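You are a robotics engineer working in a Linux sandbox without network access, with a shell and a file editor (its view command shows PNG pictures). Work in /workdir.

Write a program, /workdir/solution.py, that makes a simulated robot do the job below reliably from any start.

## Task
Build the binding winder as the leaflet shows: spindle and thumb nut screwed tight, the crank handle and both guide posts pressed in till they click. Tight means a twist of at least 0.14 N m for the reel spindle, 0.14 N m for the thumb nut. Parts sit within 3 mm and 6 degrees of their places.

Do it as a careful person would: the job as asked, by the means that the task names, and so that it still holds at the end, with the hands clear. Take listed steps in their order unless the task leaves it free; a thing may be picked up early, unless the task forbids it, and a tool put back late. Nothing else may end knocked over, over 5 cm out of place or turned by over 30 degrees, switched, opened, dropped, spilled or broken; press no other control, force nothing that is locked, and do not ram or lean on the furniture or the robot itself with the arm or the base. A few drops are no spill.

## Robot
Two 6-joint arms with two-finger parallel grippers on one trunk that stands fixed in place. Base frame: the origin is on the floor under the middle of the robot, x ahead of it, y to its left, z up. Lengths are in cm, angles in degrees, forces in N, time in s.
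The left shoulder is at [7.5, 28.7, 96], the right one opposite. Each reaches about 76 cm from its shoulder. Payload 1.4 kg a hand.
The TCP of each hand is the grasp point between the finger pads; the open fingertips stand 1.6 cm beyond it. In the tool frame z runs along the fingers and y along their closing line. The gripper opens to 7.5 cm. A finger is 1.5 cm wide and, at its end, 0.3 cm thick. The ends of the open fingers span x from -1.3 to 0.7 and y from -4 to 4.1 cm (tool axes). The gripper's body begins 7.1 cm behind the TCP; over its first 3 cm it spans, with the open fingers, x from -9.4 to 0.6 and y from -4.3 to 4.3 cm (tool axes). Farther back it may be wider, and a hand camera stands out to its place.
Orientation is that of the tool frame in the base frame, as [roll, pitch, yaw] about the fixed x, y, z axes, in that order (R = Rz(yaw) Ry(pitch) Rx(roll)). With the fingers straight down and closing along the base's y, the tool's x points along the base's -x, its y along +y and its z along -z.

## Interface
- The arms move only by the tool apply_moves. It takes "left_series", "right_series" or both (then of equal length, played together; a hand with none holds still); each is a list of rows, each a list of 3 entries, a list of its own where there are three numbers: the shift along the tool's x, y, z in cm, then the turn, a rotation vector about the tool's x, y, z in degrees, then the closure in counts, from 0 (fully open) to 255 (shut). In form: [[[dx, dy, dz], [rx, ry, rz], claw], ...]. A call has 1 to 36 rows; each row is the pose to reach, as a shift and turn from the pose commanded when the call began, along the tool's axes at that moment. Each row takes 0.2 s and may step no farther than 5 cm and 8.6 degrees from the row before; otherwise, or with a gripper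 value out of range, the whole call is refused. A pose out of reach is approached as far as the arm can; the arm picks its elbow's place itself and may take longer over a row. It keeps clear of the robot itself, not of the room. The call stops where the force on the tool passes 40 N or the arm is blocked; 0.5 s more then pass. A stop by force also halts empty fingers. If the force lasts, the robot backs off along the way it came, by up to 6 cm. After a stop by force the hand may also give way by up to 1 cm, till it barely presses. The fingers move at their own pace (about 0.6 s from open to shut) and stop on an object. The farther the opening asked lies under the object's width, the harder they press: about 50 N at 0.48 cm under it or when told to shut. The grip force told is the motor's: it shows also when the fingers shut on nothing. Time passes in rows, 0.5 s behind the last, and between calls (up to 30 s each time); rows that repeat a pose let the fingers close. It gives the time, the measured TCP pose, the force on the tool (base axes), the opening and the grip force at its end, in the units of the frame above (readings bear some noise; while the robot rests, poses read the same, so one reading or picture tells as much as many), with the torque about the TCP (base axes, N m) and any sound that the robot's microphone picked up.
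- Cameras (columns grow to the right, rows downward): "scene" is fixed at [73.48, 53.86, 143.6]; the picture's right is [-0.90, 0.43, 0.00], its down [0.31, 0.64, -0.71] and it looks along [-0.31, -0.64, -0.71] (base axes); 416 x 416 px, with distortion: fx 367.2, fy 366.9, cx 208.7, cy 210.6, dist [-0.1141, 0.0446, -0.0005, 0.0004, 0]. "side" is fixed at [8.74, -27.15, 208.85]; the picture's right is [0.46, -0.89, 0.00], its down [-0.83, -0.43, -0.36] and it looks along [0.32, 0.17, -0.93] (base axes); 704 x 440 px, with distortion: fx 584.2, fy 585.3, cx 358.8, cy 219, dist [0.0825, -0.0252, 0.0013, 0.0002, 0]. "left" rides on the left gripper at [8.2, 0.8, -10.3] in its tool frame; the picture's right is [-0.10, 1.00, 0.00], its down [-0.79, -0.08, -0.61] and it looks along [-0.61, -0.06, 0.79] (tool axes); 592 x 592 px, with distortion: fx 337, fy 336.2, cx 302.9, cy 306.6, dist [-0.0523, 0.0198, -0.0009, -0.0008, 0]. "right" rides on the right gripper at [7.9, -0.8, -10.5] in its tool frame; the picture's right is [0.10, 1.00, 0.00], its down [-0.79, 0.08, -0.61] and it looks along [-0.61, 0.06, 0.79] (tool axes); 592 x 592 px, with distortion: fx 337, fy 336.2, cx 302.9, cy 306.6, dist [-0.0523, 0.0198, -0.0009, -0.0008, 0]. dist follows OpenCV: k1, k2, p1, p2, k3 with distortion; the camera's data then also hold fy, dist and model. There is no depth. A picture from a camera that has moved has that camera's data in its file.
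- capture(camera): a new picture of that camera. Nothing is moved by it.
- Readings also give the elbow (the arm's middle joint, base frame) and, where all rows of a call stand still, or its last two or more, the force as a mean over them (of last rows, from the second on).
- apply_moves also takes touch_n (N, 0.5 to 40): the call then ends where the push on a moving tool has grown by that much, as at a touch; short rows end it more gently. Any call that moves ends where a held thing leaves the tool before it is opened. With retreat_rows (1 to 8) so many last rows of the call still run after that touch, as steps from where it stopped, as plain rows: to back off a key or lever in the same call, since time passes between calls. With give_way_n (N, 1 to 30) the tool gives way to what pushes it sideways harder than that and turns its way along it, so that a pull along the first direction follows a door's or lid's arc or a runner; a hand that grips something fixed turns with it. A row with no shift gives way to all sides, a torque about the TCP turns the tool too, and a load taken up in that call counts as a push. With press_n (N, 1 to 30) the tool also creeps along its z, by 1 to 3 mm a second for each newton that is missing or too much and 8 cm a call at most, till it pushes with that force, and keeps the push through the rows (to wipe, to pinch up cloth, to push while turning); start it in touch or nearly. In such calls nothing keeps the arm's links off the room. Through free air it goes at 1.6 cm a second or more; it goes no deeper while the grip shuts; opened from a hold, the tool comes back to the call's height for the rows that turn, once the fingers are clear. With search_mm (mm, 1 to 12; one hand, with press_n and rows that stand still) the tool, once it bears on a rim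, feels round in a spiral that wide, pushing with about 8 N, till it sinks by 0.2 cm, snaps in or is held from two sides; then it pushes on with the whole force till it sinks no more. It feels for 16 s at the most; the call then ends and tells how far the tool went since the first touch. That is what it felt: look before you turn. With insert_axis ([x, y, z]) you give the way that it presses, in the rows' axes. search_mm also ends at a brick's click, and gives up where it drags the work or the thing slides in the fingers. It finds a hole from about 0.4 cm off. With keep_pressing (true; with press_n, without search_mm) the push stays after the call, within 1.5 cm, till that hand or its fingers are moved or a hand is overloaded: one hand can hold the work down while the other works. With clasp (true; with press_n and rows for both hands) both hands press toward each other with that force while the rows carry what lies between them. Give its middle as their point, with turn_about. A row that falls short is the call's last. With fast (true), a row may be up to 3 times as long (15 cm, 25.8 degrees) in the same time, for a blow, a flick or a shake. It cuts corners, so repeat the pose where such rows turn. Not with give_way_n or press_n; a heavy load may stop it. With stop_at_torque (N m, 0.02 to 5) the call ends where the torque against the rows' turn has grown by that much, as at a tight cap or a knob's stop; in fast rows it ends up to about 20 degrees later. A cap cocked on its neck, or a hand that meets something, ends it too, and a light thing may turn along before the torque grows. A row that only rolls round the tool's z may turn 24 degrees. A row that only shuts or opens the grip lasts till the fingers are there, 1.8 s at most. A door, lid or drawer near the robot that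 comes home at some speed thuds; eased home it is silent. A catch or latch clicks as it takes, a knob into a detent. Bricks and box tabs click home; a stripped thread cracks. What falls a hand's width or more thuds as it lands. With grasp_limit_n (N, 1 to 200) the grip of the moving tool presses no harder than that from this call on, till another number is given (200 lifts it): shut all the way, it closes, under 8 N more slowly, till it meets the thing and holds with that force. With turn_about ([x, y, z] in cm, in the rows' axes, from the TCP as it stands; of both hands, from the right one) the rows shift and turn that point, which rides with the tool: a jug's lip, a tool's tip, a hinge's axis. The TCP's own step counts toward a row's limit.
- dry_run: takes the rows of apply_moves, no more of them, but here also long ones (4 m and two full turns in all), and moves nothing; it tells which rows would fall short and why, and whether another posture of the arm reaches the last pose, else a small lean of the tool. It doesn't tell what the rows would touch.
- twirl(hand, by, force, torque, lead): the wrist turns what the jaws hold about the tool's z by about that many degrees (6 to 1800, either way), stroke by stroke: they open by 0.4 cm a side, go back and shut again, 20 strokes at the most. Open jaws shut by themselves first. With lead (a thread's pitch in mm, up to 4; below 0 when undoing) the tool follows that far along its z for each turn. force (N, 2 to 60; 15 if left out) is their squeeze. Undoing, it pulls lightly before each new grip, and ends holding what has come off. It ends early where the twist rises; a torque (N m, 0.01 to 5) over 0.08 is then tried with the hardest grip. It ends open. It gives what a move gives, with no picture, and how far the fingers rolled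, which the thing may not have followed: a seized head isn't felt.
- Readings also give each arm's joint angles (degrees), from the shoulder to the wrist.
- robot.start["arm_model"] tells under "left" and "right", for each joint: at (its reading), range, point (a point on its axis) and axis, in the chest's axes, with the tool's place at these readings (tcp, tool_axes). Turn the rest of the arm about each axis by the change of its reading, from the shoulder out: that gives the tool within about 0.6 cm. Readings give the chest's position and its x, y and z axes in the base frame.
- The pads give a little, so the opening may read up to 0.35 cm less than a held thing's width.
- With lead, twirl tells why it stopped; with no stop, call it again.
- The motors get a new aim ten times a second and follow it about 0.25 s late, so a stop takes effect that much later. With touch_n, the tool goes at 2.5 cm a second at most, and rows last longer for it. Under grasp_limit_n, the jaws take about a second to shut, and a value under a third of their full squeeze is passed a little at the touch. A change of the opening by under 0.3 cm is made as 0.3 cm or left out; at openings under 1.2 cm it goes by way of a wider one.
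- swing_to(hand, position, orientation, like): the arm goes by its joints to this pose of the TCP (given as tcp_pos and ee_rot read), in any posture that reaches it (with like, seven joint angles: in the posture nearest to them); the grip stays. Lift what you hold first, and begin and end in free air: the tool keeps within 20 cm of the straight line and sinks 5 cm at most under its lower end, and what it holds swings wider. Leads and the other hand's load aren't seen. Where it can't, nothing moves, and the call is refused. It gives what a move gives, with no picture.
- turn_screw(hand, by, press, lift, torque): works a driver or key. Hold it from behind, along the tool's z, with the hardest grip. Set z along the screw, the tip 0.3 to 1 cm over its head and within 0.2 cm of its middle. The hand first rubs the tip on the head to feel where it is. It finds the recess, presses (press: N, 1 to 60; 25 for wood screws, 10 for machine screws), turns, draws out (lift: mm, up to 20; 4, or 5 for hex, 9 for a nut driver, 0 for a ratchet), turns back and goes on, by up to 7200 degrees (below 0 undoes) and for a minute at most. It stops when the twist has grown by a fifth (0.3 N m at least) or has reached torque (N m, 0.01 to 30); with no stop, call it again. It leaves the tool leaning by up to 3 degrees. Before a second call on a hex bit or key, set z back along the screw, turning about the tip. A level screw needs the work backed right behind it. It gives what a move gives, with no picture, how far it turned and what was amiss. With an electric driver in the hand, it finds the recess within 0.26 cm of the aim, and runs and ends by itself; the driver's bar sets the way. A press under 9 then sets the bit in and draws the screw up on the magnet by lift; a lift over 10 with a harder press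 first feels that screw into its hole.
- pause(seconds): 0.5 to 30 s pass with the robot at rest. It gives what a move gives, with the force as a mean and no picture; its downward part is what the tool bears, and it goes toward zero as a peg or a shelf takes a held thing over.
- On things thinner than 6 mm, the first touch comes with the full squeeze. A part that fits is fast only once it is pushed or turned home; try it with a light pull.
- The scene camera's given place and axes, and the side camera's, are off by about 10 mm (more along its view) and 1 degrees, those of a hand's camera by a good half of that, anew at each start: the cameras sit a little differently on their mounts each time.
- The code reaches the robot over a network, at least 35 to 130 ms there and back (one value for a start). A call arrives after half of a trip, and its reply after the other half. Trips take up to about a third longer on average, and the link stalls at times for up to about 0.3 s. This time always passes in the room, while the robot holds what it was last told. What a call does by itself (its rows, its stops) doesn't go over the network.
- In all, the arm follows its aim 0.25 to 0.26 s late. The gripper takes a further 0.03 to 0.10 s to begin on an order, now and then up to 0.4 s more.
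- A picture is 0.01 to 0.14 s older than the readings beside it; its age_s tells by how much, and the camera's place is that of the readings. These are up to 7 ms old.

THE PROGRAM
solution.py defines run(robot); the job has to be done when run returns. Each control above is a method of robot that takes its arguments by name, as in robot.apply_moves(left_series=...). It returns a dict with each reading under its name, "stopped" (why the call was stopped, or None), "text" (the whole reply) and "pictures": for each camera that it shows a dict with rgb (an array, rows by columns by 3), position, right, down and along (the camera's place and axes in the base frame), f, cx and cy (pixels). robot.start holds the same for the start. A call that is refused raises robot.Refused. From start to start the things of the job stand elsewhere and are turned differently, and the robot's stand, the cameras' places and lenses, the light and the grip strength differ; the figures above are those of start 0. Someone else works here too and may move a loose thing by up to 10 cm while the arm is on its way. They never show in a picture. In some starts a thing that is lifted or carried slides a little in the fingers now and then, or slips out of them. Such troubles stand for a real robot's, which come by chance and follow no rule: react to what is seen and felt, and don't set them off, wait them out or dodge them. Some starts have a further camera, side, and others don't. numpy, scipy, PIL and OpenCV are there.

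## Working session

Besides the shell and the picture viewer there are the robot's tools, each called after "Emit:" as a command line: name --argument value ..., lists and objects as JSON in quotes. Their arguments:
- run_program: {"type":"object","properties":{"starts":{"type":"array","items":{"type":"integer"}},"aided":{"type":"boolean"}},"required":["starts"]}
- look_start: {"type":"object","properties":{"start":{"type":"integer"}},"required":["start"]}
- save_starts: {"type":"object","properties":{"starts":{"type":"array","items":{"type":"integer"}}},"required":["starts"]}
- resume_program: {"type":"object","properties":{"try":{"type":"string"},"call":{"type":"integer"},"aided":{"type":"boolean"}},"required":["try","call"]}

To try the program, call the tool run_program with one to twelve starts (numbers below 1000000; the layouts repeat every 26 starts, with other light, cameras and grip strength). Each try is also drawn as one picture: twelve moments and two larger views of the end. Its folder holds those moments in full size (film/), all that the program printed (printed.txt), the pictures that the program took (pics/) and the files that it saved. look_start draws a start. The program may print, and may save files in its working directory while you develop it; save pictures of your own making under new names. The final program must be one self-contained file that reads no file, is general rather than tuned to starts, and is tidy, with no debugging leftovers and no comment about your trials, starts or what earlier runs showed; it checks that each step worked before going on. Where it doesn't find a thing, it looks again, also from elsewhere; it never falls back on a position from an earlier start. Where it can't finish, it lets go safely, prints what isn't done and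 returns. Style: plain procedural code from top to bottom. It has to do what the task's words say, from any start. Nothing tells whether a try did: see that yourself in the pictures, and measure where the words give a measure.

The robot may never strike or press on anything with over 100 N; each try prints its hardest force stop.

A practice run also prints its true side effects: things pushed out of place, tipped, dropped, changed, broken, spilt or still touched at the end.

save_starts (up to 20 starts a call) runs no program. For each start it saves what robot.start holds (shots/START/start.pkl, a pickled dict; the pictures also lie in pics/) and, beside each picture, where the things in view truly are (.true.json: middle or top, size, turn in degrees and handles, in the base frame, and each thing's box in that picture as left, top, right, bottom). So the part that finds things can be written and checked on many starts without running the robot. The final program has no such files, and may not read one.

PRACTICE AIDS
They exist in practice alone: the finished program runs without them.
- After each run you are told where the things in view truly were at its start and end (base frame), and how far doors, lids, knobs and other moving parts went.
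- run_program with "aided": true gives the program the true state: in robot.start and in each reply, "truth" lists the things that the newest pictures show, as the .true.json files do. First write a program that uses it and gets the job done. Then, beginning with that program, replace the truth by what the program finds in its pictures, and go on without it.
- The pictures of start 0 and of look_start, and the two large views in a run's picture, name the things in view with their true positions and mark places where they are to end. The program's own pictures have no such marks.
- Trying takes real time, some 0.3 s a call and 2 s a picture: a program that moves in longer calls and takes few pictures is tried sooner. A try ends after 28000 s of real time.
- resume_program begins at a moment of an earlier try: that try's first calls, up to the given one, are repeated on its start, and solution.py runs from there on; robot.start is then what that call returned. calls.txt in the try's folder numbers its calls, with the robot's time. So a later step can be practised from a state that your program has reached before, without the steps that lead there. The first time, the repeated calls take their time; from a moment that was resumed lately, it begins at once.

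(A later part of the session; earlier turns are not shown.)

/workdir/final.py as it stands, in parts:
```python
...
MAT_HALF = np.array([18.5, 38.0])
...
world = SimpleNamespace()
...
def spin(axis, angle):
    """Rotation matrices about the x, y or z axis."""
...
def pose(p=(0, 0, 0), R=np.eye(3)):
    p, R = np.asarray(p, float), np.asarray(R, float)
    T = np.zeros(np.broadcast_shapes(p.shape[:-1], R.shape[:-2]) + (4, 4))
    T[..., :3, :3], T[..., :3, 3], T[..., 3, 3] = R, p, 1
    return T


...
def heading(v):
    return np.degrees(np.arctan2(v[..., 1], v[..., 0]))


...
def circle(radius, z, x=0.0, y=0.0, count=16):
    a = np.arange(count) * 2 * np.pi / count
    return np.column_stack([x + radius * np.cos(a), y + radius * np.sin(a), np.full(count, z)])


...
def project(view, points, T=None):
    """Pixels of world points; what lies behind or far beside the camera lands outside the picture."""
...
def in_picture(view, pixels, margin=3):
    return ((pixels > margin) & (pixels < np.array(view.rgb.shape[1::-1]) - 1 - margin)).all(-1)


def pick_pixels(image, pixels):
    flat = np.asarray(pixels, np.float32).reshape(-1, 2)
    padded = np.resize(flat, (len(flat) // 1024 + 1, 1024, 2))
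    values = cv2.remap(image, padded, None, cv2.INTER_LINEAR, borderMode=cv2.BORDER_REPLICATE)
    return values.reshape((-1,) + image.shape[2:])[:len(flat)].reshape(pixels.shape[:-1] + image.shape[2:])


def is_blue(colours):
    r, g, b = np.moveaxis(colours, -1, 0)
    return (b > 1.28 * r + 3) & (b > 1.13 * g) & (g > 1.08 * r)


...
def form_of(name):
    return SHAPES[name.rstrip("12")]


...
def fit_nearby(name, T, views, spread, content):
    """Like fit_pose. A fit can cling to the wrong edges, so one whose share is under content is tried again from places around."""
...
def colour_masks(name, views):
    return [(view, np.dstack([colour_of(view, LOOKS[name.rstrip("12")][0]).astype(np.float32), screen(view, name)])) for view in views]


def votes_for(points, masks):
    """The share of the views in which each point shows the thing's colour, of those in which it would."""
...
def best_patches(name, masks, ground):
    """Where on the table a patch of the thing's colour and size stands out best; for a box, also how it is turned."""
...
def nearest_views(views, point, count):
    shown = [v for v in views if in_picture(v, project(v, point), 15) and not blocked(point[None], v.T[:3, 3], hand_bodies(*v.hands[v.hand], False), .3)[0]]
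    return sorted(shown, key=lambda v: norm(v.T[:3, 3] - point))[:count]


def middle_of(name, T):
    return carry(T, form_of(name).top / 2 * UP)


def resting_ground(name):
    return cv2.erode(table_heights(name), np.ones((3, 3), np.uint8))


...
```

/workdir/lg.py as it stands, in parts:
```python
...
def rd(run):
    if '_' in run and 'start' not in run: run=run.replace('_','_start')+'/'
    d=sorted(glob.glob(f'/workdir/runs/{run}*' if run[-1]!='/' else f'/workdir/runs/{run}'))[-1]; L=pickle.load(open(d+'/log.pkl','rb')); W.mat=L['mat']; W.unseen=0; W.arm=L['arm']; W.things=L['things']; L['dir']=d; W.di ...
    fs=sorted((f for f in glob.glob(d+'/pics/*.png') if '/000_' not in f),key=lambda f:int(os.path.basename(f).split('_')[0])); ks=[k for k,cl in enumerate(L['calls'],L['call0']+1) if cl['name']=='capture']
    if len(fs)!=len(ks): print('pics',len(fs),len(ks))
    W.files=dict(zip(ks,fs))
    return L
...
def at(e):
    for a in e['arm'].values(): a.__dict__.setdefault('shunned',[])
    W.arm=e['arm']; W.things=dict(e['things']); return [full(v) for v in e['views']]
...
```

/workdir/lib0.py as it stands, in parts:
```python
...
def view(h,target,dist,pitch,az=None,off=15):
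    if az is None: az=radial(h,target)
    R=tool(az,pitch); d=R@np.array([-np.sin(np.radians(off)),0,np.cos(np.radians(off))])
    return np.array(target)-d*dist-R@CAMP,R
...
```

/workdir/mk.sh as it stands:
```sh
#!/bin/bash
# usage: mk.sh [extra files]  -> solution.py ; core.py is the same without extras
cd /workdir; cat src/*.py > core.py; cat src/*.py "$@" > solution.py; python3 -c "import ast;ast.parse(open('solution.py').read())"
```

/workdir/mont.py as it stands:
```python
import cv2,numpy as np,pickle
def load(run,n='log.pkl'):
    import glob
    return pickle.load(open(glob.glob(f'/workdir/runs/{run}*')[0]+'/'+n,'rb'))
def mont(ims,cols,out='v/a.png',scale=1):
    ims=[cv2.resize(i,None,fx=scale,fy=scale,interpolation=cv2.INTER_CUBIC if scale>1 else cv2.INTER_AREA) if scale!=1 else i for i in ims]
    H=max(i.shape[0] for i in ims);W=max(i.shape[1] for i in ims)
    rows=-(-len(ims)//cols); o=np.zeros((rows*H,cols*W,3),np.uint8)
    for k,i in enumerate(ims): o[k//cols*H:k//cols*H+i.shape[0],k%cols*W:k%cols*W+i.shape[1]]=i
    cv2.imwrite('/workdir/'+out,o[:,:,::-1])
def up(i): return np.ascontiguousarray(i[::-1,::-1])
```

View /workdir/runs/045_start113/film.png

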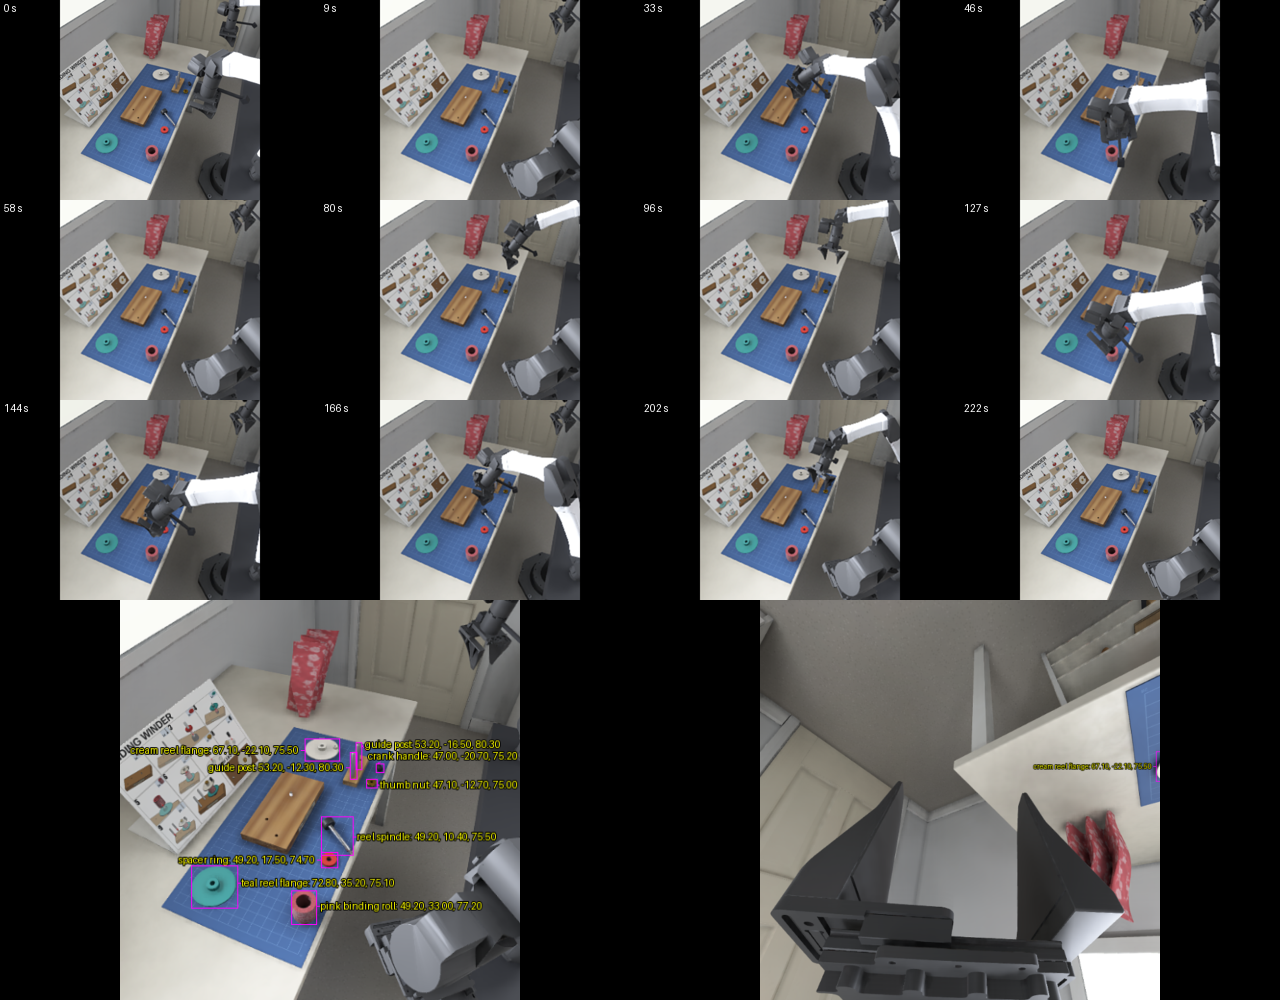

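```bash
cd /workdir; ls runs/045_start113/pics | head -70; cat src/d_grid.py
```

```text
000_left.json
000_left.png
000_right.json
000_right.png
000_scene.json
000_scene.png
000_side.json
000_side.png
001_scene.json
001_scene.png
002_right.json
002_right.png
003_left.json
003_left.png
004_side.json
004_side.png
009_left.json
009_left.png
012_left.json
012_left.png
014_left.json
014_left.png
017_left.json
017_left.png
019_left.json
019_left.png
022_left.json
022_left.png
025_left.json
025_left.png
027_left.json
027_left.png
030_left.json
030_left.png
033_left.json
033_left.png
037_right.json
037_right.png
040_right.json
040_right.png
043_right.json
043_right.png
045_right.json
045_right.png
048_right.json
048_right.png
050_right.json
050_right.png
053_right.json
053_right.png
055_right.json
055_right.png
058_right.json
058_right.png
061_right.json
061_right.png
066_left.json
066_left.png
068_left.json
068_left.png
071_left.json
071_left.png
073_left.json
073_left.png
076_left.json
076_left.png
078_left.json
078_left.png
081_left.json
081_left.png


# ---------------------------------------------------------------- cameras and the mat's grid

def make_view(picture):
    U, _, V = np.linalg.svd(np.column_stack([picture["right"], picture["down"], picture["along"]]))
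    K = np.array([[picture["f"], 0, picture["cx"]], [0, picture.get("fy", picture["f"]), picture["cy"]], [0, 0, 1.0]])
    return SimpleNamespace(T=pose(picture["position"], U @ V), K=K, dist=np.array(picture.get("dist", np.zeros(5)), float),
                           rgb=picture["rgb"], smooth=cv2.GaussianBlur(picture["rgb"].astype(np.float32), (0, 0), 1.0))


def project(view, points, T=None):
    """Pixels of world points; what lies behind or far beside the camera lands outside the picture."""
    T = view.T if T is None else T
    c = (np.asarray(points, float) - T[:3, 3]) @ T[:3, :3]
    x, y = c[..., 0] / np.maximum(c[..., 2], 1e-3), c[..., 1] / np.maximum(c[..., 2], 1e-3)
    k1, k2, p1, p2, k3 = view.dist
    r2 = np.minimum(x * x + y * y, 2.2)
    g = 1 + r2 * (k1 + r2 * (k2 + r2 * k3))
    bent = np.stack([x * g + 2 * p1 * x * y + p2 * (r2 + 2 * x * x), y * g + p1 * (r2 + 2 * y * y) + 2 * p2 * x * y], -1)
    return np.where(c[..., 2:] > 1, np.clip(bent, -5, 5), -5) * view.K[[0, 1], [0, 1]] + view.K[:2, 2]


def rays(view, pixels):
    flat = cv2.undistortPointsIter(np.asarray(pixels, float).reshape(-1, 1, 2), view.K, view.dist, None, None, (3, 20, 1e-9))
    return np.column_stack([flat.reshape(-1, 2), np.ones(len(flat))])


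def drop(T, directions, z=MAT_Z):
    """Where camera rays meet a level plane."""
    d = directions @ T[:3, :3].T
    return T[:2, 3] + d[:, :2] * ((z - T[2, 3]) / np.minimum(d[:, 2], -.02))[:, None]


def in_picture(view, pixels, margin=3):
    return ((pixels > margin) & (pixels < np.array(view.rgb.shape[1::-1]) - 1 - margin)).all(-1)


def pick_pixels(image, pixels):
    flat = np.asarray(pixels, np.float32).reshape(-1, 2)
    padded = np.resize(flat, (len(flat) // 1024 + 1, 1024, 2))
    values = cv2.remap(image, padded, None, cv2.INTER_LINEAR, borderMode=cv2.BORDER_REPLICATE)
    return values.reshape((-1,) + image.shape[2:])[:len(flat)].reshape(pixels.shape[:-1] + image.shape[2:])


def is_blue(colours):
    r, g, b = np.moveaxis(colours, -1, 0)
    return (b > 1.28 * r + 3) & (b > 1.13 * g) & (g > 1.08 * r)


def grid_points(view):
    """Points on the mat's light lines, and the lines' directions there."""
    blue = cv2.morphologyEx(is_blue(view.smooth).astype(np.uint8), cv2.MORPH_CLOSE, np.ones((3, 3), np.uint8))
    inside = cv2.erode(blue, np.ones((7, 7), np.uint8), borderValue=0) > 0
    if inside.sum() < 500:
        return np.zeros((0, 2)), np.zeros((0, 2))
    light = np.log(view.rgb.astype(np.float32).sum(2) + 30)
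    gx, gy, xx, xy, yy = (gaussian_filter(light, 1.4, order=o) for o in ((0, 1), (1, 0), (0, 2), (1, 1), (2, 0)))
    angle = .5 * np.arctan2(-2 * gaussian_filter(xy * inside, 2.5), -gaussian_filter((xx - yy) * inside, 2.5))
    nx, ny = np.cos(angle), np.sin(angle)
    ridge = -(xx * nx * nx + 2 * xy * nx * ny + yy * ny * ny)
    offset = (gx * nx + gy * ny) / np.maximum(ridge, 1e-9)
    y, x = np.nonzero(inside & (np.abs(offset) < .55) & (ridge > max(.004, 2.5 * np.median(np.abs(ridge[inside])))))
    if len(x) < 50:
        return np.zeros((0, 2)), np.zeros((0, 2))
    points = np.column_stack([x + (nx * offset)[y, x], y + (ny * offset)[y, x]])
    some = points[::1 + len(points) // 3000]
    reach, near = cKDTree(points).query(some, 9)
    centred = points[near] - points[near].mean(1, keepdims=True)
    spread, way = np.linalg.eigh(np.einsum("nki,nkj->nij", centred, centred) / 9)
    straight = (spread[:, 0] < .12) & (reach[:, -1] < 9)
    return some[straight], way[straight, :, 1]


def whole_cells(view, T):
    """By how many cells the camera must shift for the mat's border to fit, and how clear that is."""
    shift, clear = np.zeros(2), np.zeros(2)
    cells = np.array([0, -1, 1, -2, 2])
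    for a in (0, 1):
        along = np.arange(-MAT_HALF[1 - a], MAT_HALF[1 - a], .25)
        X = np.zeros((5, 2, 2, len(along), 3)) + [*world.mat, MAT_Z]
        X[..., 1 - a] += along
        X[..., a] += (np.outer([-1, 1], MAT_HALF[a] + np.array([-.45, .45])) - CELL * cells[:, None, None])[..., None]
        pixels = project(view, X, T)
        blue, seen = is_blue(pick_pixels(view.smooth, pixels)), in_picture(view, pixels).all(2)
        score = (seen * (1 * (blue[:, :, 0] & ~blue[:, :, 1]) - blue[:, :, 1])).sum((1, 2)) - 3 * np.abs(cells)
        shift[a], clear[a] = CELL * cells[np.argmax(score)], np.diff(np.sort(score))[-1]
    return shift, clear


def locate_on_grid(view, rough):
    """The camera's pose and its covariance from the grid alone, or None. A rough start is first searched around."""
    pixels, way = grid_points(view)
    if len(pixels) < 40:
        return None
    at, along, across = rays(view, pixels), rays(view, pixels + way), rays(view, pixels + way[:, ::-1] * [1, -1])
    spot = drop(view.T, at)
    keep = (norm(drop(view.T, across) - spot) < CELL / 7) & (np.abs(spot - world.mat) < MAT_HALF + (9 if rough else -1.5)).all(1)
    at, along, across = at[keep], along[keep], across[keep]
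    if len(at) < (300 if rough else 40):
        return None
    n, origin, d = np.arange(len(at)), world.mat + [CELL / 2, 0], np.zeros(6)

    def slants(turn):
        T = nudged(view.T, np.r_[turn, 0, 0, 0])
        a, b = drop(T, along) - drop(T, at), drop(T, across) - drop(T, at)
        axis = (np.abs(a[:, 1]) < np.abs(a[:, 0])).astype(int)
        return np.degrees(np.arctan(a[n, axis] / (b[n, axis] + 1e-12))), axis

    if rough:
        d[:3] = least_squares(lambda turn: np.r_[slants(turn)[0], turn] / 3, d[:3], loss="cauchy").x
    slant, axis = slants(d[:3])
    good = np.abs(slant) < 8
    if good.sum() < 30:
        return None
    if rough:
        spot = drop(nudged(view.T, d), at)
        weight = good / (1 + (norm(spot - np.median(spot[good], axis=0)) / 8) ** 2)
        lifts = np.arange(-2.5, 2.51, .1)
        waves = weight * np.exp(2j * np.pi / CELL * np.outer(1 + lifts / (view.T[2, 3] - MAT_Z), (spot - view.T[:2, 3])[n, axis]))
        waves = np.column_stack([waves[:, axis == a].sum(1) for a in (0, 1)])
        best = np.argmax(np.abs(waves).sum(1))
        d[3:5] = (origin - view.T[:2, 3] - np.angle(waves[best]) * CELL / 2 / np.pi + CELL / 2) % CELL - CELL / 2
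        d[5] = lifts[best]

    def misses(d):
        T = nudged(view.T, d)
        spot = drop(T, at)
        off = ((spot - origin)[n, axis] + CELL / 2) % CELL - CELL / 2
        return (off / np.maximum(np.abs((drop(T, across) - spot)[n, axis]), 1e-3))[good]

    loose = np.array([3, 3, 3, 1.5, 1.5, 1.5]) * (1 if rough else .3)
    for scale in (3, 1.5, .6):
        fit = least_squares(lambda d: np.r_[misses(d) / scale, d / loose], d, loss="cauchy", max_nfev=15)
        d = fit.x
    if np.mean(np.abs(misses(d)) < 1) < .75:
        return None
    clear = np.full(2, np.inf)
    if rough:
        shift, clear = whole_cells(view, nudged(view.T, d))
        d[3:5] += shift
    lines = fit.jac[:-6]
    return nudged(view.T, d), np.linalg.inv(lines.T @ lines / 8 + np.diag(1 / (3 * loose) ** 2)), clear


def camera_model(hand, q, side, x):
    return true_tool(hand, q, side, x) @ camera_mount(hand, x)


def camera_slopes(hand, q, side):
    """The modelled camera poses, and how they move with each error parameter."""
    x = world.arm[hand].error
    T = camera_model(hand, q, side, x)
    slopes = [gap_between(camera_model(hand, q, side, x + e * 1e-4), T) / 1e-4 for e in np.eye(len(x))]
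    return T, np.stack(slopes, -1)


def joint_scatter(slopes):
    """The covariance of the camera's pose that no calibration removes."""
    J = slopes[..., :6] * JOINT_NOISE
    return J @ np.swapaxes(J, -1, -2) + np.diag([.02] * 3 + [.012] * 3) ** 2


def calibrate(hand):
    """Fits the arm's error model to all the pictures located so far."""
    arm = world.arm[hand]
    q, side, T, cov = (np.array(column) for column in zip(*arm.sights))
    for _ in range(3 if len(q) < 12 else 1):
        model, slopes = camera_slopes(hand, q, side)
        white = np.linalg.inv(np.linalg.cholesky(cov + joint_scatter(slopes)))
        miss, A = (white @ gap_between(T, model)[..., None])[..., 0], white @ slopes
        step = np.zeros(30)
        weight = np.ones(len(q))
        for _ in range(4):
            normal = np.einsum("n,nki,nkj->ij", weight, A, A) + np.diag(ERROR_SPREAD ** -2)
            step = np.linalg.solve(normal, np.einsum("n,nki,nk->i", weight, A, miss) + (ERROR_MEAN - arm.error) / ERROR_SPREAD ** 2)
            weight = 1 / (1 + ((miss - A @ step) ** 2).sum(1) / 25)
        arm.error, arm.spread = arm.error + step, np.linalg.inv(normal)


def glance(hand):
    """Takes a hand picture, placed by the joint readings alone."""
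    view = make_view(world.robot.capture(camera=hand)["pictures"][hand])
    note(tag=view)
    view.hand, view.T = hand, tool(hand) @ camera_mount(hand, world.arm[hand].error)
    view.hands = {h: (tool(h), world.arm[h].gap) for h in HANDS}
    return view


def look(hand):
    """Takes a hand picture and locates it, which refines the arm's calibration."""
    arm, view = world.arm[hand], glance(hand)
    model, slopes = camera_slopes(hand, arm.q, arm.side)
    doubt = slopes @ arm.spread @ slopes.T
    rough = np.sqrt(np.diag(doubt))[:3].max() > .25
    view.T = model
    found = locate_on_grid(view, rough) or (None if rough else locate_on_grid(view, True))
    if found:
        T, cov, clear = found
        sure = np.sqrt(np.diag(doubt))[3:5] < .45
        T[:2, 3] -= sure * CELL * np.round((T[:2, 3] - model[:2, 3]) / CELL)
        found = (sure | (clear > 12)).all()
    note(tag=view, located=bool(found))
    if found:
        if np.sqrt(np.diag(cov))[:3].max() < .3:
            arm.sights.append((arm.q, arm.side, T, cov))
            calibrate(hand)
            model, slopes = camera_slopes(hand, arm.q, arm.side)
        prior = 2 * joint_scatter(slopes) + slopes @ arm.spread @ slopes.T
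        pull = np.linalg.solve(prior + cov, gap_between(T, model))
        view.T = nudged(model, prior @ pull)
        arm.slack = 2 * JOINT_NOISE ** 2 * (slopes[:, :6].T @ pull)
    else:
        view.T = tool(hand) @ camera_mount(hand, arm.error)
    view.hands[hand] = view.T @ inv(camera_mount(hand, arm.error)), arm.gap
    return view
```

```bash
cd /workdir && ./mk.sh x_dbg.py && python3 - <<'E'
import cv2,glob
from mont import mont
fs=sorted(glob.glob('runs/045_start113/pics/0*.png'))
fs=[f for f in fs if 'left' in f or 'right' in f]
fs=[f for f in fs if 9<=int(f.split('/')[-1][:3])<=61][::2]
ims=[cv2.resize(cv2.imread(f)[::-1,::-1,::-1],(300,300),interpolation=cv2.INTER_AREA) for f in fs]
mont(ims,5)
E
```

```text
(no output)
```

Emit:
run_program --starts '[113]' --aided true

```text
start 113: the program ran to its end; ended at 219 s after 90 calls; force stops 0; side effects: none; picture: runs/046_start113/film.png
truly, at the start (base frame, cm): spacer ring middle [49.2, 17.5, 74.7], turned -104.0 degrees; teal reel flange middle [72.8, 35.2, 75.1], turned -74.0 degrees; pink binding roll middle [49.2, 33.0, 77.2], turned 117.0 degrees; cream reel flange middle [67.1, -22.1, 75.5], turned -156.0 degrees; reel spindle middle [49.2, 10.4, 75.5], turned 166.0 degrees; thumb nut middle [47.1, -12.7, 75.0], turned -160.0 degrees; crank handle middle [47.0, -20.7, 75.2], turned 21.0 degrees; guide post middle [53.2, -12.3, 80.3], turned -90.0 degrees; guide post middle [53.2, -16.5, 80.3], turned -90.0 degrees; blue class mat middle [63.2, 7.0, 74.1], turned -90.0 degrees; post block middle [53.2, -16.5, 75.2], turned -90.0 degrees; winder base middle [66.7, 7.0, 76.3], turned -90.0 degrees
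truly, at the end (base frame, cm): spacer ring middle [49.2, 17.5, 74.7], turned -104.0 degrees; teal reel flange middle [72.8, 35.2, 75.1], turned -74.0 degrees; pink binding roll middle [49.2, 33.0, 77.2], turned 117.0 degrees; cream reel flange middle [67.1, -22.1, 75.5], turned -156.0 degrees; reel spindle middle [49.2, 10.4, 75.5], turned 166.0 degrees; thumb nut middle [47.1, -12.7, 75.0], turned -160.0 degrees; crank handle middle [47.0, -20.7, 75.2], turned 21.0 degrees; guide post middle [53.2, -12.3, 80.3], turned -90.0 degrees; guide post middle [53.2, -16.5, 80.3], turned -90.0 degrees
48  the base or the post block is not in view  
90  the base or the post block is not in view  
Not done: spindle, spacer, teal, roll, cream, nut, crank, post1, post2 (the base or the post block is not in view)
```

View /workdir/v/a.png

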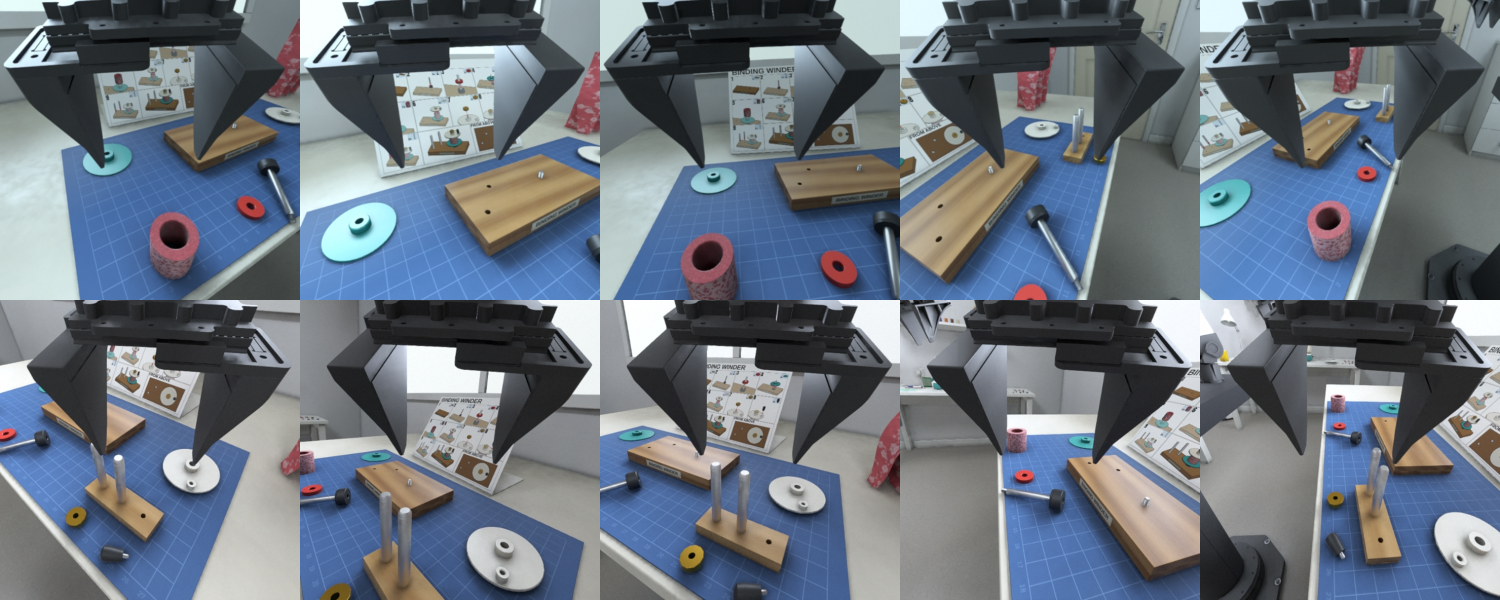

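```bash
cd /workdir && python3 lg.py 046_113 t 0 50 | cut -c1-150 | head -70; cat > t48.py <<'E'
import lg,numpy as np,core as c
L=lg.rd('046_113')
print(L['mat'])
for e in L['log']:
    if e['text'].startswith('survey'):
        print([ (v.hand[0],v.call,v.located) for v in e['views']])
        for h,a in e['arm'].items(): print(h,a.error)
E
python3 t48.py
```

```text
48 survey
48 guess base [67.31 7.02 74.39] .02 .31
48 guess base [67.3 7.02 74.39] .02 .23
48 guess base [46.15 -16.26 74.3] .01 .11
48 guess base [46.14 -16.23 74.3] .01 .12
48 guess base [77.27 -1.67 74.29] .02 .13
48 guess base [77.27 -1.63 74.29] .02 .15
48 guess base [58.6 -10.25 74.3] .01 .09
48 guess base [58.63 -10.4 74.3] .02 .11
48 find_in base .43
48 guess block [54.54 -16.47 74.3] .06 .80
48 guess block [54.54 -16.47 74.3] .06 .80
48 find_in block .80
48 guess teal [74.17 35.25 74.31] .08 .83
48 find_in teal .83
48 guess cream [68.4 -22.09 74.33] .07 .79
48 find_in cream .79
48 guess roll [50.52 33.04 74.3] .02 .93
48 find_in roll .93
48 guess spacer [50.52 17.52 74.3] .01 .95
48 find_in spacer .95
48 guess nut [48.45 -12.68 74.29] .00 .89
48 find_in nut .89
48 guess spindle [55.05 7.82 74.3] .01 .12
48 guess spindle [55.36 7.06 76.23] 97.26 .59
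48 guess spindle [53.78 8. 76.17] 96.61 .29
48 find_in spindle .59
48 guess crank [47.66 -19.86 74.3] .00 .20
48 guess crank [49.42 -22.12 74.97] 84.96 .51
48 guess crank [46.18 -19.38 75.83] 100.84 .30
48 guess crank [49.33 -22.21 74.97] 85.17 .75
48 guess crank [47.29 -18.46 74.9] 84.70 .39
48 guess crank [49.33 -22.21 74.98] 85.21 .74
48 guess crank [47.17 -18.52 74.91] 84.80 .46
48 find_in crank .75
48 TROUBLE the base or the post block is not in view
[64.5  7. ]
[('l', 8, True), ('l', 10, True), ('l', 12, True), ('l', 14, True), ('l', 16, True), ('l', 18, True), ('l', 20, True), ('l', 22, True), ('l', 24, True), ('l', 26, True), ('r', 29, True), ('r', 31, True), ('r', 33, True), ('r', 35, True), ('r', 37, True), ('r', 39, True), ('r', 41, True), ('r', 43, True), ('r', 45, True), ('r', 47, True)]
left [ 0.    0.01 -0.62 -4.87 -3.74  1.46  0.    0.06  0.    0.4   0.51  0.03 -0.18 -0.05 -0.05 -0.03 -0.1  -0.07 -0.18 -0.75  1.5  -1.06 -0.1  -0.03 -0.25 -0.15  0.01 -0.15
  0.34  0.32]
right [ 0.    0.03 -0.28 -0.43 -0.34 -1.01  0.    0.05  0.03  0.39  0.56  0.03 -0.18 -0.05 -0.02 -0.02 -0.1  -0.05  0.03 -0.89  0.2   1.04  0.05 -0.31  0.46  0.11 -0.16  0.43
  0.25  0.01]
[('l', 50, True), ('l', 52, True), ('l', 54, True), ('l', 56, True), ('l', 58, True), ('l', 60, True), ('l', 62, True), ('l', 64, True), ('l', 66, True), ('l', 68, True), ('r', 71, True), ('r', 73, True), ('r', 75, True), ('r', 77, True), ('r', 79, True), ('r', 81, True), ('r', 83, True), ('r', 85, True), ('r', 87, True), ('r', 89, True)]
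left [ 0.    0.23 -0.71 -4.84 -3.71  1.53  0.    0.06 -0.02  0.37  0.52  0.03 -0.18 -0.05 -0.07 -0.02 -0.1  -0.07 -0.2  -0.68  1.58 -1.12 -0.16 -0.01 -0.22 -0.19  0.02 -0.16
  0.33  0.28]
right [ 0.    0.16 -0.23 -0.41 -0.31 -1.    0.    0.05  0.01  0.35  0.54  0.03 -0.19 -0.06 -0.02 -0.01 -0.1  -0.04  0.03 -0.96  0.19  1.04  0.04 -0.3   0.46  0.11 -0.16  0.45
  0.26  0.  ]
```

```bash
cd /workdir && cat > t48.py <<'E'
import lg,numpy as np,core as c,cv2
from mont import mont
L=lg.rd('046_113')
e=[e for e in L['log'] if e['text'].startswith('survey')][0]
vs=lg.at(e)
ims=[]
def scores(view,T):
    out=[]
    cells = np.array([0, -1, 1, -2, 2])
    for a in (0, 1):
        along = np.arange(-c.MAT_HALF[1 - a], c.MAT_HALF[1 - a], .25)
        X = np.zeros((5, 2, 2, len(along), 3)) + [*c.world.mat, c.MAT_Z]
        X[..., 1 - a] += along
        X[..., a] += (np.outer([-1, 1], c.MAT_HALF[a] + np.array([-.45, .45])) - c.CELL * cells[:, None, None])[..., None]
        pixels = c.project(view, X, T)
        blue, seen = c.is_blue(c.pick_pixels(view.smooth, pixels)), c.in_picture(view, pixels).all(2)
        score = (seen * (1 * (blue[:, :, 0] & ~blue[:, :, 1]) - blue[:, :, 1])).sum((1, 2)) - 3 * np.abs(cells)
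        out.append(score)
    return out
for v in vs:
    print(v.hand,v.call,*scores(v,v.T))
for v in vs[:2]+vs[10:11]:
    o=v.rgb.copy(); b=c.is_blue(v.smooth); o[b]=o[b]*.5+np.array([0,0,127])
    x,y=c.MAT_HALF
    for p,q in (((-x,-y),(x,-y)),((x,-y),(x,y)),((x,y),(-x,y)),((-x,y),(-x,-y))):
        P=np.linspace(p,q,200)+c.world.mat
        for u in c.project(v,np.c_[P,0*P[:,0]+c.MAT_Z]): cv2.circle(o,tuple(np.rint(u).astype(int).tolist()),1,(255,0,0),-1)
    ims.append(o[::-1,::-1].copy())
mont(ims,3)
E
python3 t48.py
```

```text
left 8 [ 233 -106 -168 -103 -132] [ 162  -37 -134  -34 -125]
left 10 [ 161   -3 -160   -6  -76] [ 116   -3 -117   -6  -97]
left 12 [ 303  -26 -305  -50 -154] [112 -59 -68 -55 -60]
left 14 [ 360 -172 -186 -149  -97] [  93   -3 -104   -6  -95]
left 16 [ 251  -68 -248  -95 -100] [ 132   -3 -136   -6 -115]
left 18 [ 295   -3 -282   -6 -115] [  1 -14  -4 -28 -20]
left 20 [ 268 -111 -143 -121  -70] [ 93 -80  -3 -58  -6]
left 22 [ 270  -77 -222 -142 -106] [101 -83  -3 -83  -6]
left 24 [ 333 -129 -215 -137 -134] [ 66 -68 -45 -56 -88]
left 26 [ 224  -10 -230  -50  -85] [ 86  -3 -96  -6 -82]
right 29 [ 291 -135 -165 -183  -99] [ 176 -138  -54 -117  -58]
right 31 [ 177   -3 -173   -6 -111] [ 111 -114   -3  -81   -6]
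right 33 [ 301  -95 -305 -146 -153] [ 160  -66 -116  -49  -91]
right 35 [ 384 -167 -212 -167 -100] [ 112 -107   -3  -83   -6]
right 37 [ 340  -94 -278 -144 -149] [ 178 -125  -70  -99  -49]
right 39 [ 267   -3 -266   -6 -110] [ 56  -3 -65  -6 -43]
right 41 [ 255 -139 -133 -115  -38] [ 109   -3 -112   -6  -86]
right 43 [ 343 -127 -218  -78  -65] [ 115   -3 -121   -6  -96]
right 45 [ 380 -195 -109 -199 -103] [  64   -3 -112  -75  -86]
right 47 [ 296   -3 -297  -90 -135] [ 51 -45 -13 -36 -25]
```

View /workdir/v/a.png

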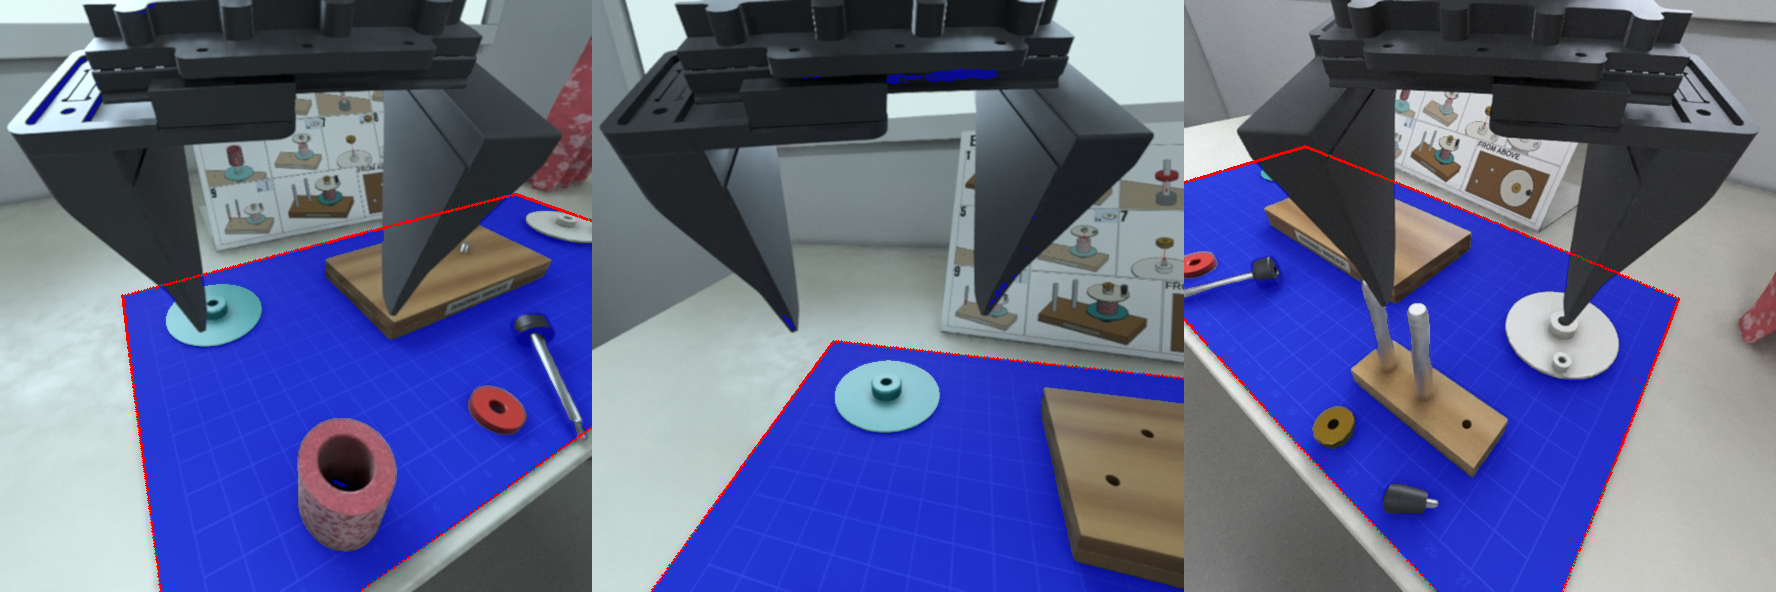

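```bash
cd /workdir && cat src/e_fit.py; cat > t49.py <<'E'
import lg,numpy as np,core as c,glob,pickle,re
for d in sorted(glob.glob('runs/044_*')+glob.glob('runs/040_*')+glob.glob('runs/046_*')):
    L=pickle.load(open(d+'/log.pkl','rb'))
    e=[e for e in L['log'] if e['text'].startswith('survey')][0]
    m=[x['centre'] for x in L['calls'][0]['reply'].get('truth',[]) if 'mat' in x['name']]
    b=[x['text'] for x in L['log'] if x['text'].startswith('guess base')][:2]
    print(d[5:],L['mat']-np.array(m[0][:2]) if m else L['mat'],e['arm']['left'].error[[3,4,21,22]],e['arm']['right'].error[[3,4,21,22]],[t[-4:] for t in b])
E
python3 t49.py
```

```text
# ---------------------------------------------------------------- fitting shapes to pictures

def form_of(name):
    return SHAPES[name.rstrip("12")]


def place_of(name):
    """A thing's pose in the world, also while a hand holds it."""
    for hand, arm in world.arm.items():
        if arm.held == name:
            return tool(hand) @ arm.grip
    return world.things[name]


def moved_to(name, T):
    """Records a thing's pose. What stands in the base or the block goes along with it."""
    box = form_of(name).box
    if box and name in world.things:
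        back = inv(world.things[name])
        for other, place in world.things.items():
            x, y, z = (back @ place)[:3, 3]
            if abs(x) < box[0] / 2 and abs(y) < box[1] / 2 and z > .4:
                world.things[other] = T @ back @ place
    world.things[name] = T


def bodies_except(*names):
    return [(place_of(name), body) for name in world.things if name not in names for body in form_of(name).bodies]


def edges_for(view, name, T):
    """The outline of a thing at T, with its points a few pixels apart in the view."""
    eye, form = view.T[:3, 3], form_of(name)
    return outline(form, carry(inv(T), eye), max(norm(eye - T[:3, 3]) / view.K[0, 0] * 4, .5 if form.box else 0))


def visible_edges(view, name, T):
    """Edge points of a thing at T that the view shows: in the thing's frame, as pixels, and the edges' normals."""
    eye, (local, ways) = view.T[:3, 3], edges_for(view, name, T)
    points = carry(T, local)
    pixels = project(view, points)
    along = project(view, points + .05 * ways @ T[:3, :3].T) - pixels
    k = np.nonzero(in_picture(view, pixels, 8) & (norm(along) > 1e-4))[0]
    k = k[~blocked(points[k], eye, [b for hand, (S, gap) in view.hands.items() for b in hand_bodies(S, gap, hand != view.hand)], .1)]
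    k = k[~blocked(points[k], eye, bodies_except(name, "cream" * (name == "socket")), -.06)]
    return local[k], pixels[k], unit(along[k])[:, ::-1] * [1, -1]


def exposure(name, T, views):
    """How much of a thing at T the views would show, counted in whole outlines."""
    return sum(len(visible_edges(view, name, T)[0]) / max(len(edges_for(view, name, T)[0]), 1) for view in views)


def contrast(view, pixels, normals):
    """How sharply the colour changes across an edge at these pixels, relative to the brightness."""
    a, b = pick_pixels(view.smooth, pixels + normals), pick_pixels(view.smooth, pixels - normals)
    return norm(a - b) / (norm(a + b) / 2 + 60)


def find_edges(view, pixels, normals, reach):
    """How far along each normal the nearest clear edge lies, and how clear it is (0 to 1)."""
    steps = np.arange(-reach - .5, reach + .51, .5)
    across = pixels[:, None] + steps[:, None] * normals[:, None]
    along = 1.5 * normals[:, None, ::-1] * [1, -1]
    sharp = sum(contrast(view, across + k * along, normals[:, None]) for k in (-1, 0, 1)) / 3
    left, middle, right = sharp[:, :-2], sharp[:, 1:-1], sharp[:, 2:]
    score = ((middle >= left) & (middle > right)) * np.minimum(middle, .2 + .2 * middle) * np.exp(-(steps[1:-1] / reach) ** 2)
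    n, k = np.arange(len(pixels)), score.argmax(1)
    fine = .25 * (left - right)[n, k] / np.minimum((left - 2 * middle + right)[n, k], -1e-9)
    return steps[k + 1] + fine.clip(-.25, .25), (score[n, k] > 0) * np.clip((middle[n, k] - .025) / .08, 0, 1)


def frame_in(view, hand):
    return np.eye(4) if hand is None else view.hands[hand][0]


def edge_scores(name, T, candidates, views, step, hand=None):
    """How well the edges agree at each of several poses near T, which lie about step apart."""
    score = np.zeros(len(candidates))
    for view in views:
        F = frame_in(view, hand)
        local, _, normals = visible_edges(view, name, F @ T)
        if len(local):
            k = slice(None, None, len(local) // 120 + 1)
            pixels = project(view, carry(F @ candidates, local[k]))
            width = max(1.5, .6 * step * view.K[0, 0] / norm((F @ T)[:3, 3] - view.T[:3, 3]))
            score += np.minimum(contrast(view, pixels, width * normals[k]), .3).mean(1) * min(1, 2 * exposure(name, F @ T, [view]))
    return score


def fit_pose(name, T, views, spread, hand=None, reaches=(6, 4, 3, 2, 2), about=None):
    """Fits a thing's pose (in the tool frame, if hand is given) to the edges in the views.

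    spread tells how far it may be from T, as a turn about the point `about` on its axis and a shift.
    Returns the pose and the share of its outline that was found. The holding hand's own camera is not
    trusted for the distance: a seventh unknown takes up the size at which it sees the thing."""
    pivot = pose((0, 0, form_of(name).top / 2 if about is None else about))
    start, d, share = T @ pivot, np.zeros(7), 0
    prior = np.diag(np.r_[spread, .6] ** -2.0)
    for reach in reaches:
        trials, found = nudged(start, d[:6] + np.eye(7, 6, -1) * 1e-3) @ inv(pivot), []
        for view in views:
            F = frame_in(view, hand)
            sight = unit(start[:3, 3] - (inv(F) @ view.T)[:3, 3]) * (view.hand == hand)
            seen = F @ pose(d[6] * sight) @ trials
            local, pixels, normals = visible_edges(view, name, seen[0])
            if len(local) > 3:
                rows = (((project(view, carry(seen[1:], local)) - pixels) * normals).sum(-1) / 1e-3).T
                found.append((np.column_stack([rows, rows[:, 3:] @ sight]), *find_edges(view, pixels, normals, reach),
                              np.full(len(local), min(1, (60 if hand is None else 25) / len(local)))))
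        if not found:
            return trials[0], 0
        A, miss, clear, count = (np.concatenate(column) for column in zip(*found))
        step = np.zeros(7)
        for scale in (reach / 2, reach / 3, reach / 3):
            weight = .5 * clear / (1 + ((miss - A @ step) / scale) ** 2) ** 2
            step = np.linalg.solve((A.T * weight) @ A + prior, A.T @ (weight * miss) - prior @ d)
        d = d + step
        share = np.average((clear > .3) & (np.abs(miss - A @ step) < 1.2), weights=count)
    return nudged(start, d[:6]) @ inv(pivot), share


def fit_nearby(name, T, views, spread, content):
    """Like fit_pose. A fit can cling to the wrong edges, so one whose share is under content is tried again from places around."""
    best = fit_pose(name, T, views, spread)
    for step in np.vstack([circle(.6, 0, count=6), circle(1.2, 0, count=10)]) if best[1] < content else ():
        other, share = fit_pose(name, shifted(T, step), views, spread)
        if share > best[1] + .05:
            best = other, share
    return best
040_start63 [0.3 0. ] [ 0.95 -0.11  0.72  0.09] [ 0.45 -0.22  0.31 -0.01] ['0.88', '0.69']
040_start64 [ 0.3 -0.5] [-0.79 -1.94 -0.03 -0.19] [ 0.55 -0.24  0.3  -0.21] ['0.92', '0.72']
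040_start65 [-0.2  1. ] [-2.73 -1.62 -1.43  1.26] [ 4.2  -3.62  1.57  1.39] ['0.89', '0.71']
040_start66 [-0.7 -0.5] [-0.12  0.34 -0.75 -0.33] [-0.24  1.09 -0.73 -0.5 ] ['0.89', '0.69']
040_start67 [-0.2  0.5] [-1.27  1.32 -0.81  0.25] [-0.32  0.95 -0.23  0.34] ['0.90', '0.73']
040_start68 [-0.7  0. ] [ 1.04  2.65 -0.05 -0.25] [-0.9  -0.46 -1.07 -0.04] ['0.91', '0.75']
040_start69 [0.8 1. ] [ 2.19 -0.49  1.68  0.97] [ 1.89 -1.08  1.63  1.25] ['0.91', '0.72']
040_start70 [-0.2  0.5] [-4.19  0.8  -2.24  0.4 ] [ 3.08 -1.61  0.95  0.6 ] ['0.85', '0.70']
040_start71 [0.3 0. ] [-2.38 -0.45 -0.95  0.06] [ 1.83 -0.95  0.82  0.24] ['0.90', '0.70']
040_start72 [0.3 0.5] [-2.53 -0.76 -0.89  0.87] [-0.38 -0.62  0.23  0.77] ['0.89', '0.71']
040_start73 [-0.2 -1. ] [ 1.59 -1.01  0.42 -0.77] [-2.09 -1.41 -1.28 -1.08] ['0.89', '0.71']
040_start74 [ 0.8 -1. ] [ 4.03 -1.51  2.54 -0.67] [-4.26 -0.2  -1.29 -0.66] ['0.87', '0.71']
044_start75 [-0.7  0. ] [-0.31  0.5  -0.72 -0.24] [-0.84 -0.71 -1.01 -0.14] ['0.89', '0.71']
044_start77 [ 0.8 -1. ] [-0.22  0.57  0.75 -0.85] [-1.9   1.18 -0.05 -1.12] ['0.86', '0.71']
044_start78 [ 0.8 -1. ] [-3.01  0.56 -0.62 -1.08] [ 2.47  2.47  1.82 -1.07] ['0.87', '0.70']
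044_start79 [-0.7  1. ] [-0.24  1.43 -0.84  0.76] [ 1.03 -2.75 -0.31  1.56] ['0.89', '0.73']
044_start80 [0.3 2. ] [-2.72  2.17 -1.    1.64] [ 1.75 -0.86  1.1   1.79] ['0.83', '0.68']
044_start81 [0.8 0. ] [-0.89  1.59  0.23 -0.15] [0.25 0.21 0.9  0.04] ['0.85', '0.69']
044_start82 [-0.2  0. ] [-1.73  0.58 -0.99 -0.15] [1.   0.11 0.31 0.24] ['0.91', '0.72']
044_start83 [-1.2 -1. ] [ 0.79 -1.47 -0.98 -0.38] [ 2.84 -1.37  0.08 -0.53] ['0.91', '0.71']
044_start84 [0.3 0. ] [ 1.32 -1.08  0.88  0.36] [-1.56  1.14 -0.31 -0.17] ['0.90', '0.74']
044_start85 [ 0.8 -1. ] [ 4.56  1.64  2.55 -1.07] [ 1.93  0.47  1.7  -0.9 ] ['0.85', '0.69']
044_start86 [-1.7 -0.5] [ 1.6   1.09 -1.09 -0.56] [-1.78 -0.85 -2.41 -0.29] ['0.89', '0.74']
044_start87 [-1.7  0.5] [-4.   -3.71 -4.17  0.19] [-0.54 -0.34 -1.97  0.55] ['0.45', '0.42']
046_start113 [1.3 0. ] [-4.87 -3.74 -1.06 -0.1 ] [-0.43 -0.34  1.04  0.05] ['0.31', '0.23']
```

```bash
cd /workdir && cat > t48.py <<'E'
import lg,numpy as np,core as c,cv2,time
from mont import mont
ims=[]
for run in ('046_113','044_87','044_86'):
    L=lg.rd(run)
    e=[e for e in L['log'] if e['text'].startswith('survey')][0]
    vs=lg.at(e); c.world.things={}
    masks,ground=c.colour_masks('base',vs),c.resting_ground('base')
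    p=c.best_patches('base',masks,ground)[0]
    print(run,p[:3,3],c.heading(p[:3,0]),L['things'].get('base',np.eye(4))[:3,3])
    near=c.nearest_views(vs,c.middle_of('base',p),8)
    for T in (p,p@c.pose(R=c.spin(2,180))):
        t=time.time()
        T1,s=c.fit_nearby('base',T,near,np.array([.1,.1,4,.5,.5,.03]),.72); print(T1[:3,3],c.heading(T1[:3,0]),s,time.time()-t)
    x,y=np.meshgrid(np.arange(10,-10,-.1),np.arange(18,-18,-.1),indexing='ij')
    v=c.votes_for(np.dstack([x+p[0,3],y+p[1,3],0*x+c.MAT_Z+c.form_of('base').box[2]-.2]),masks)
    ims.append(cv2.cvtColor((v*255).astype(np.uint8),cv2.COLOR_GRAY2RGB))
mont(ims,3)
E
python3 t48.py
```

```text
046_113 [67.14  6.86 74.3 ] -90.0 [0. 0. 0.]
[68.03  7.02 74.4 ] -90.02542472359109 0.8008202102061828 1.571904182434082
[68.07  7.02 74.38] 90.015277363838 0.7051227699130013 1.5845837593078613
044_87 [64.47  7.36 74.3 ] -90.0 [65.    7.55 74.39]
[65.06  7.52 74.39] -90.00520756594155 0.8375475993604636 1.6280412673950195
[65.06  7.52 74.39] 89.9971613853046 0.691820691690552 1.6353018283843994
044_86 [54.8   1.36 74.3 ] -90.0 [55.04  1.44 74.37]
[55.07  1.53 74.37] -89.99337894301358 0.8946769658619895 0.08810162544250488
[55.07  1.53 74.37] 90.00450585241542 0.7396785353245576 0.08510541915893555
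```

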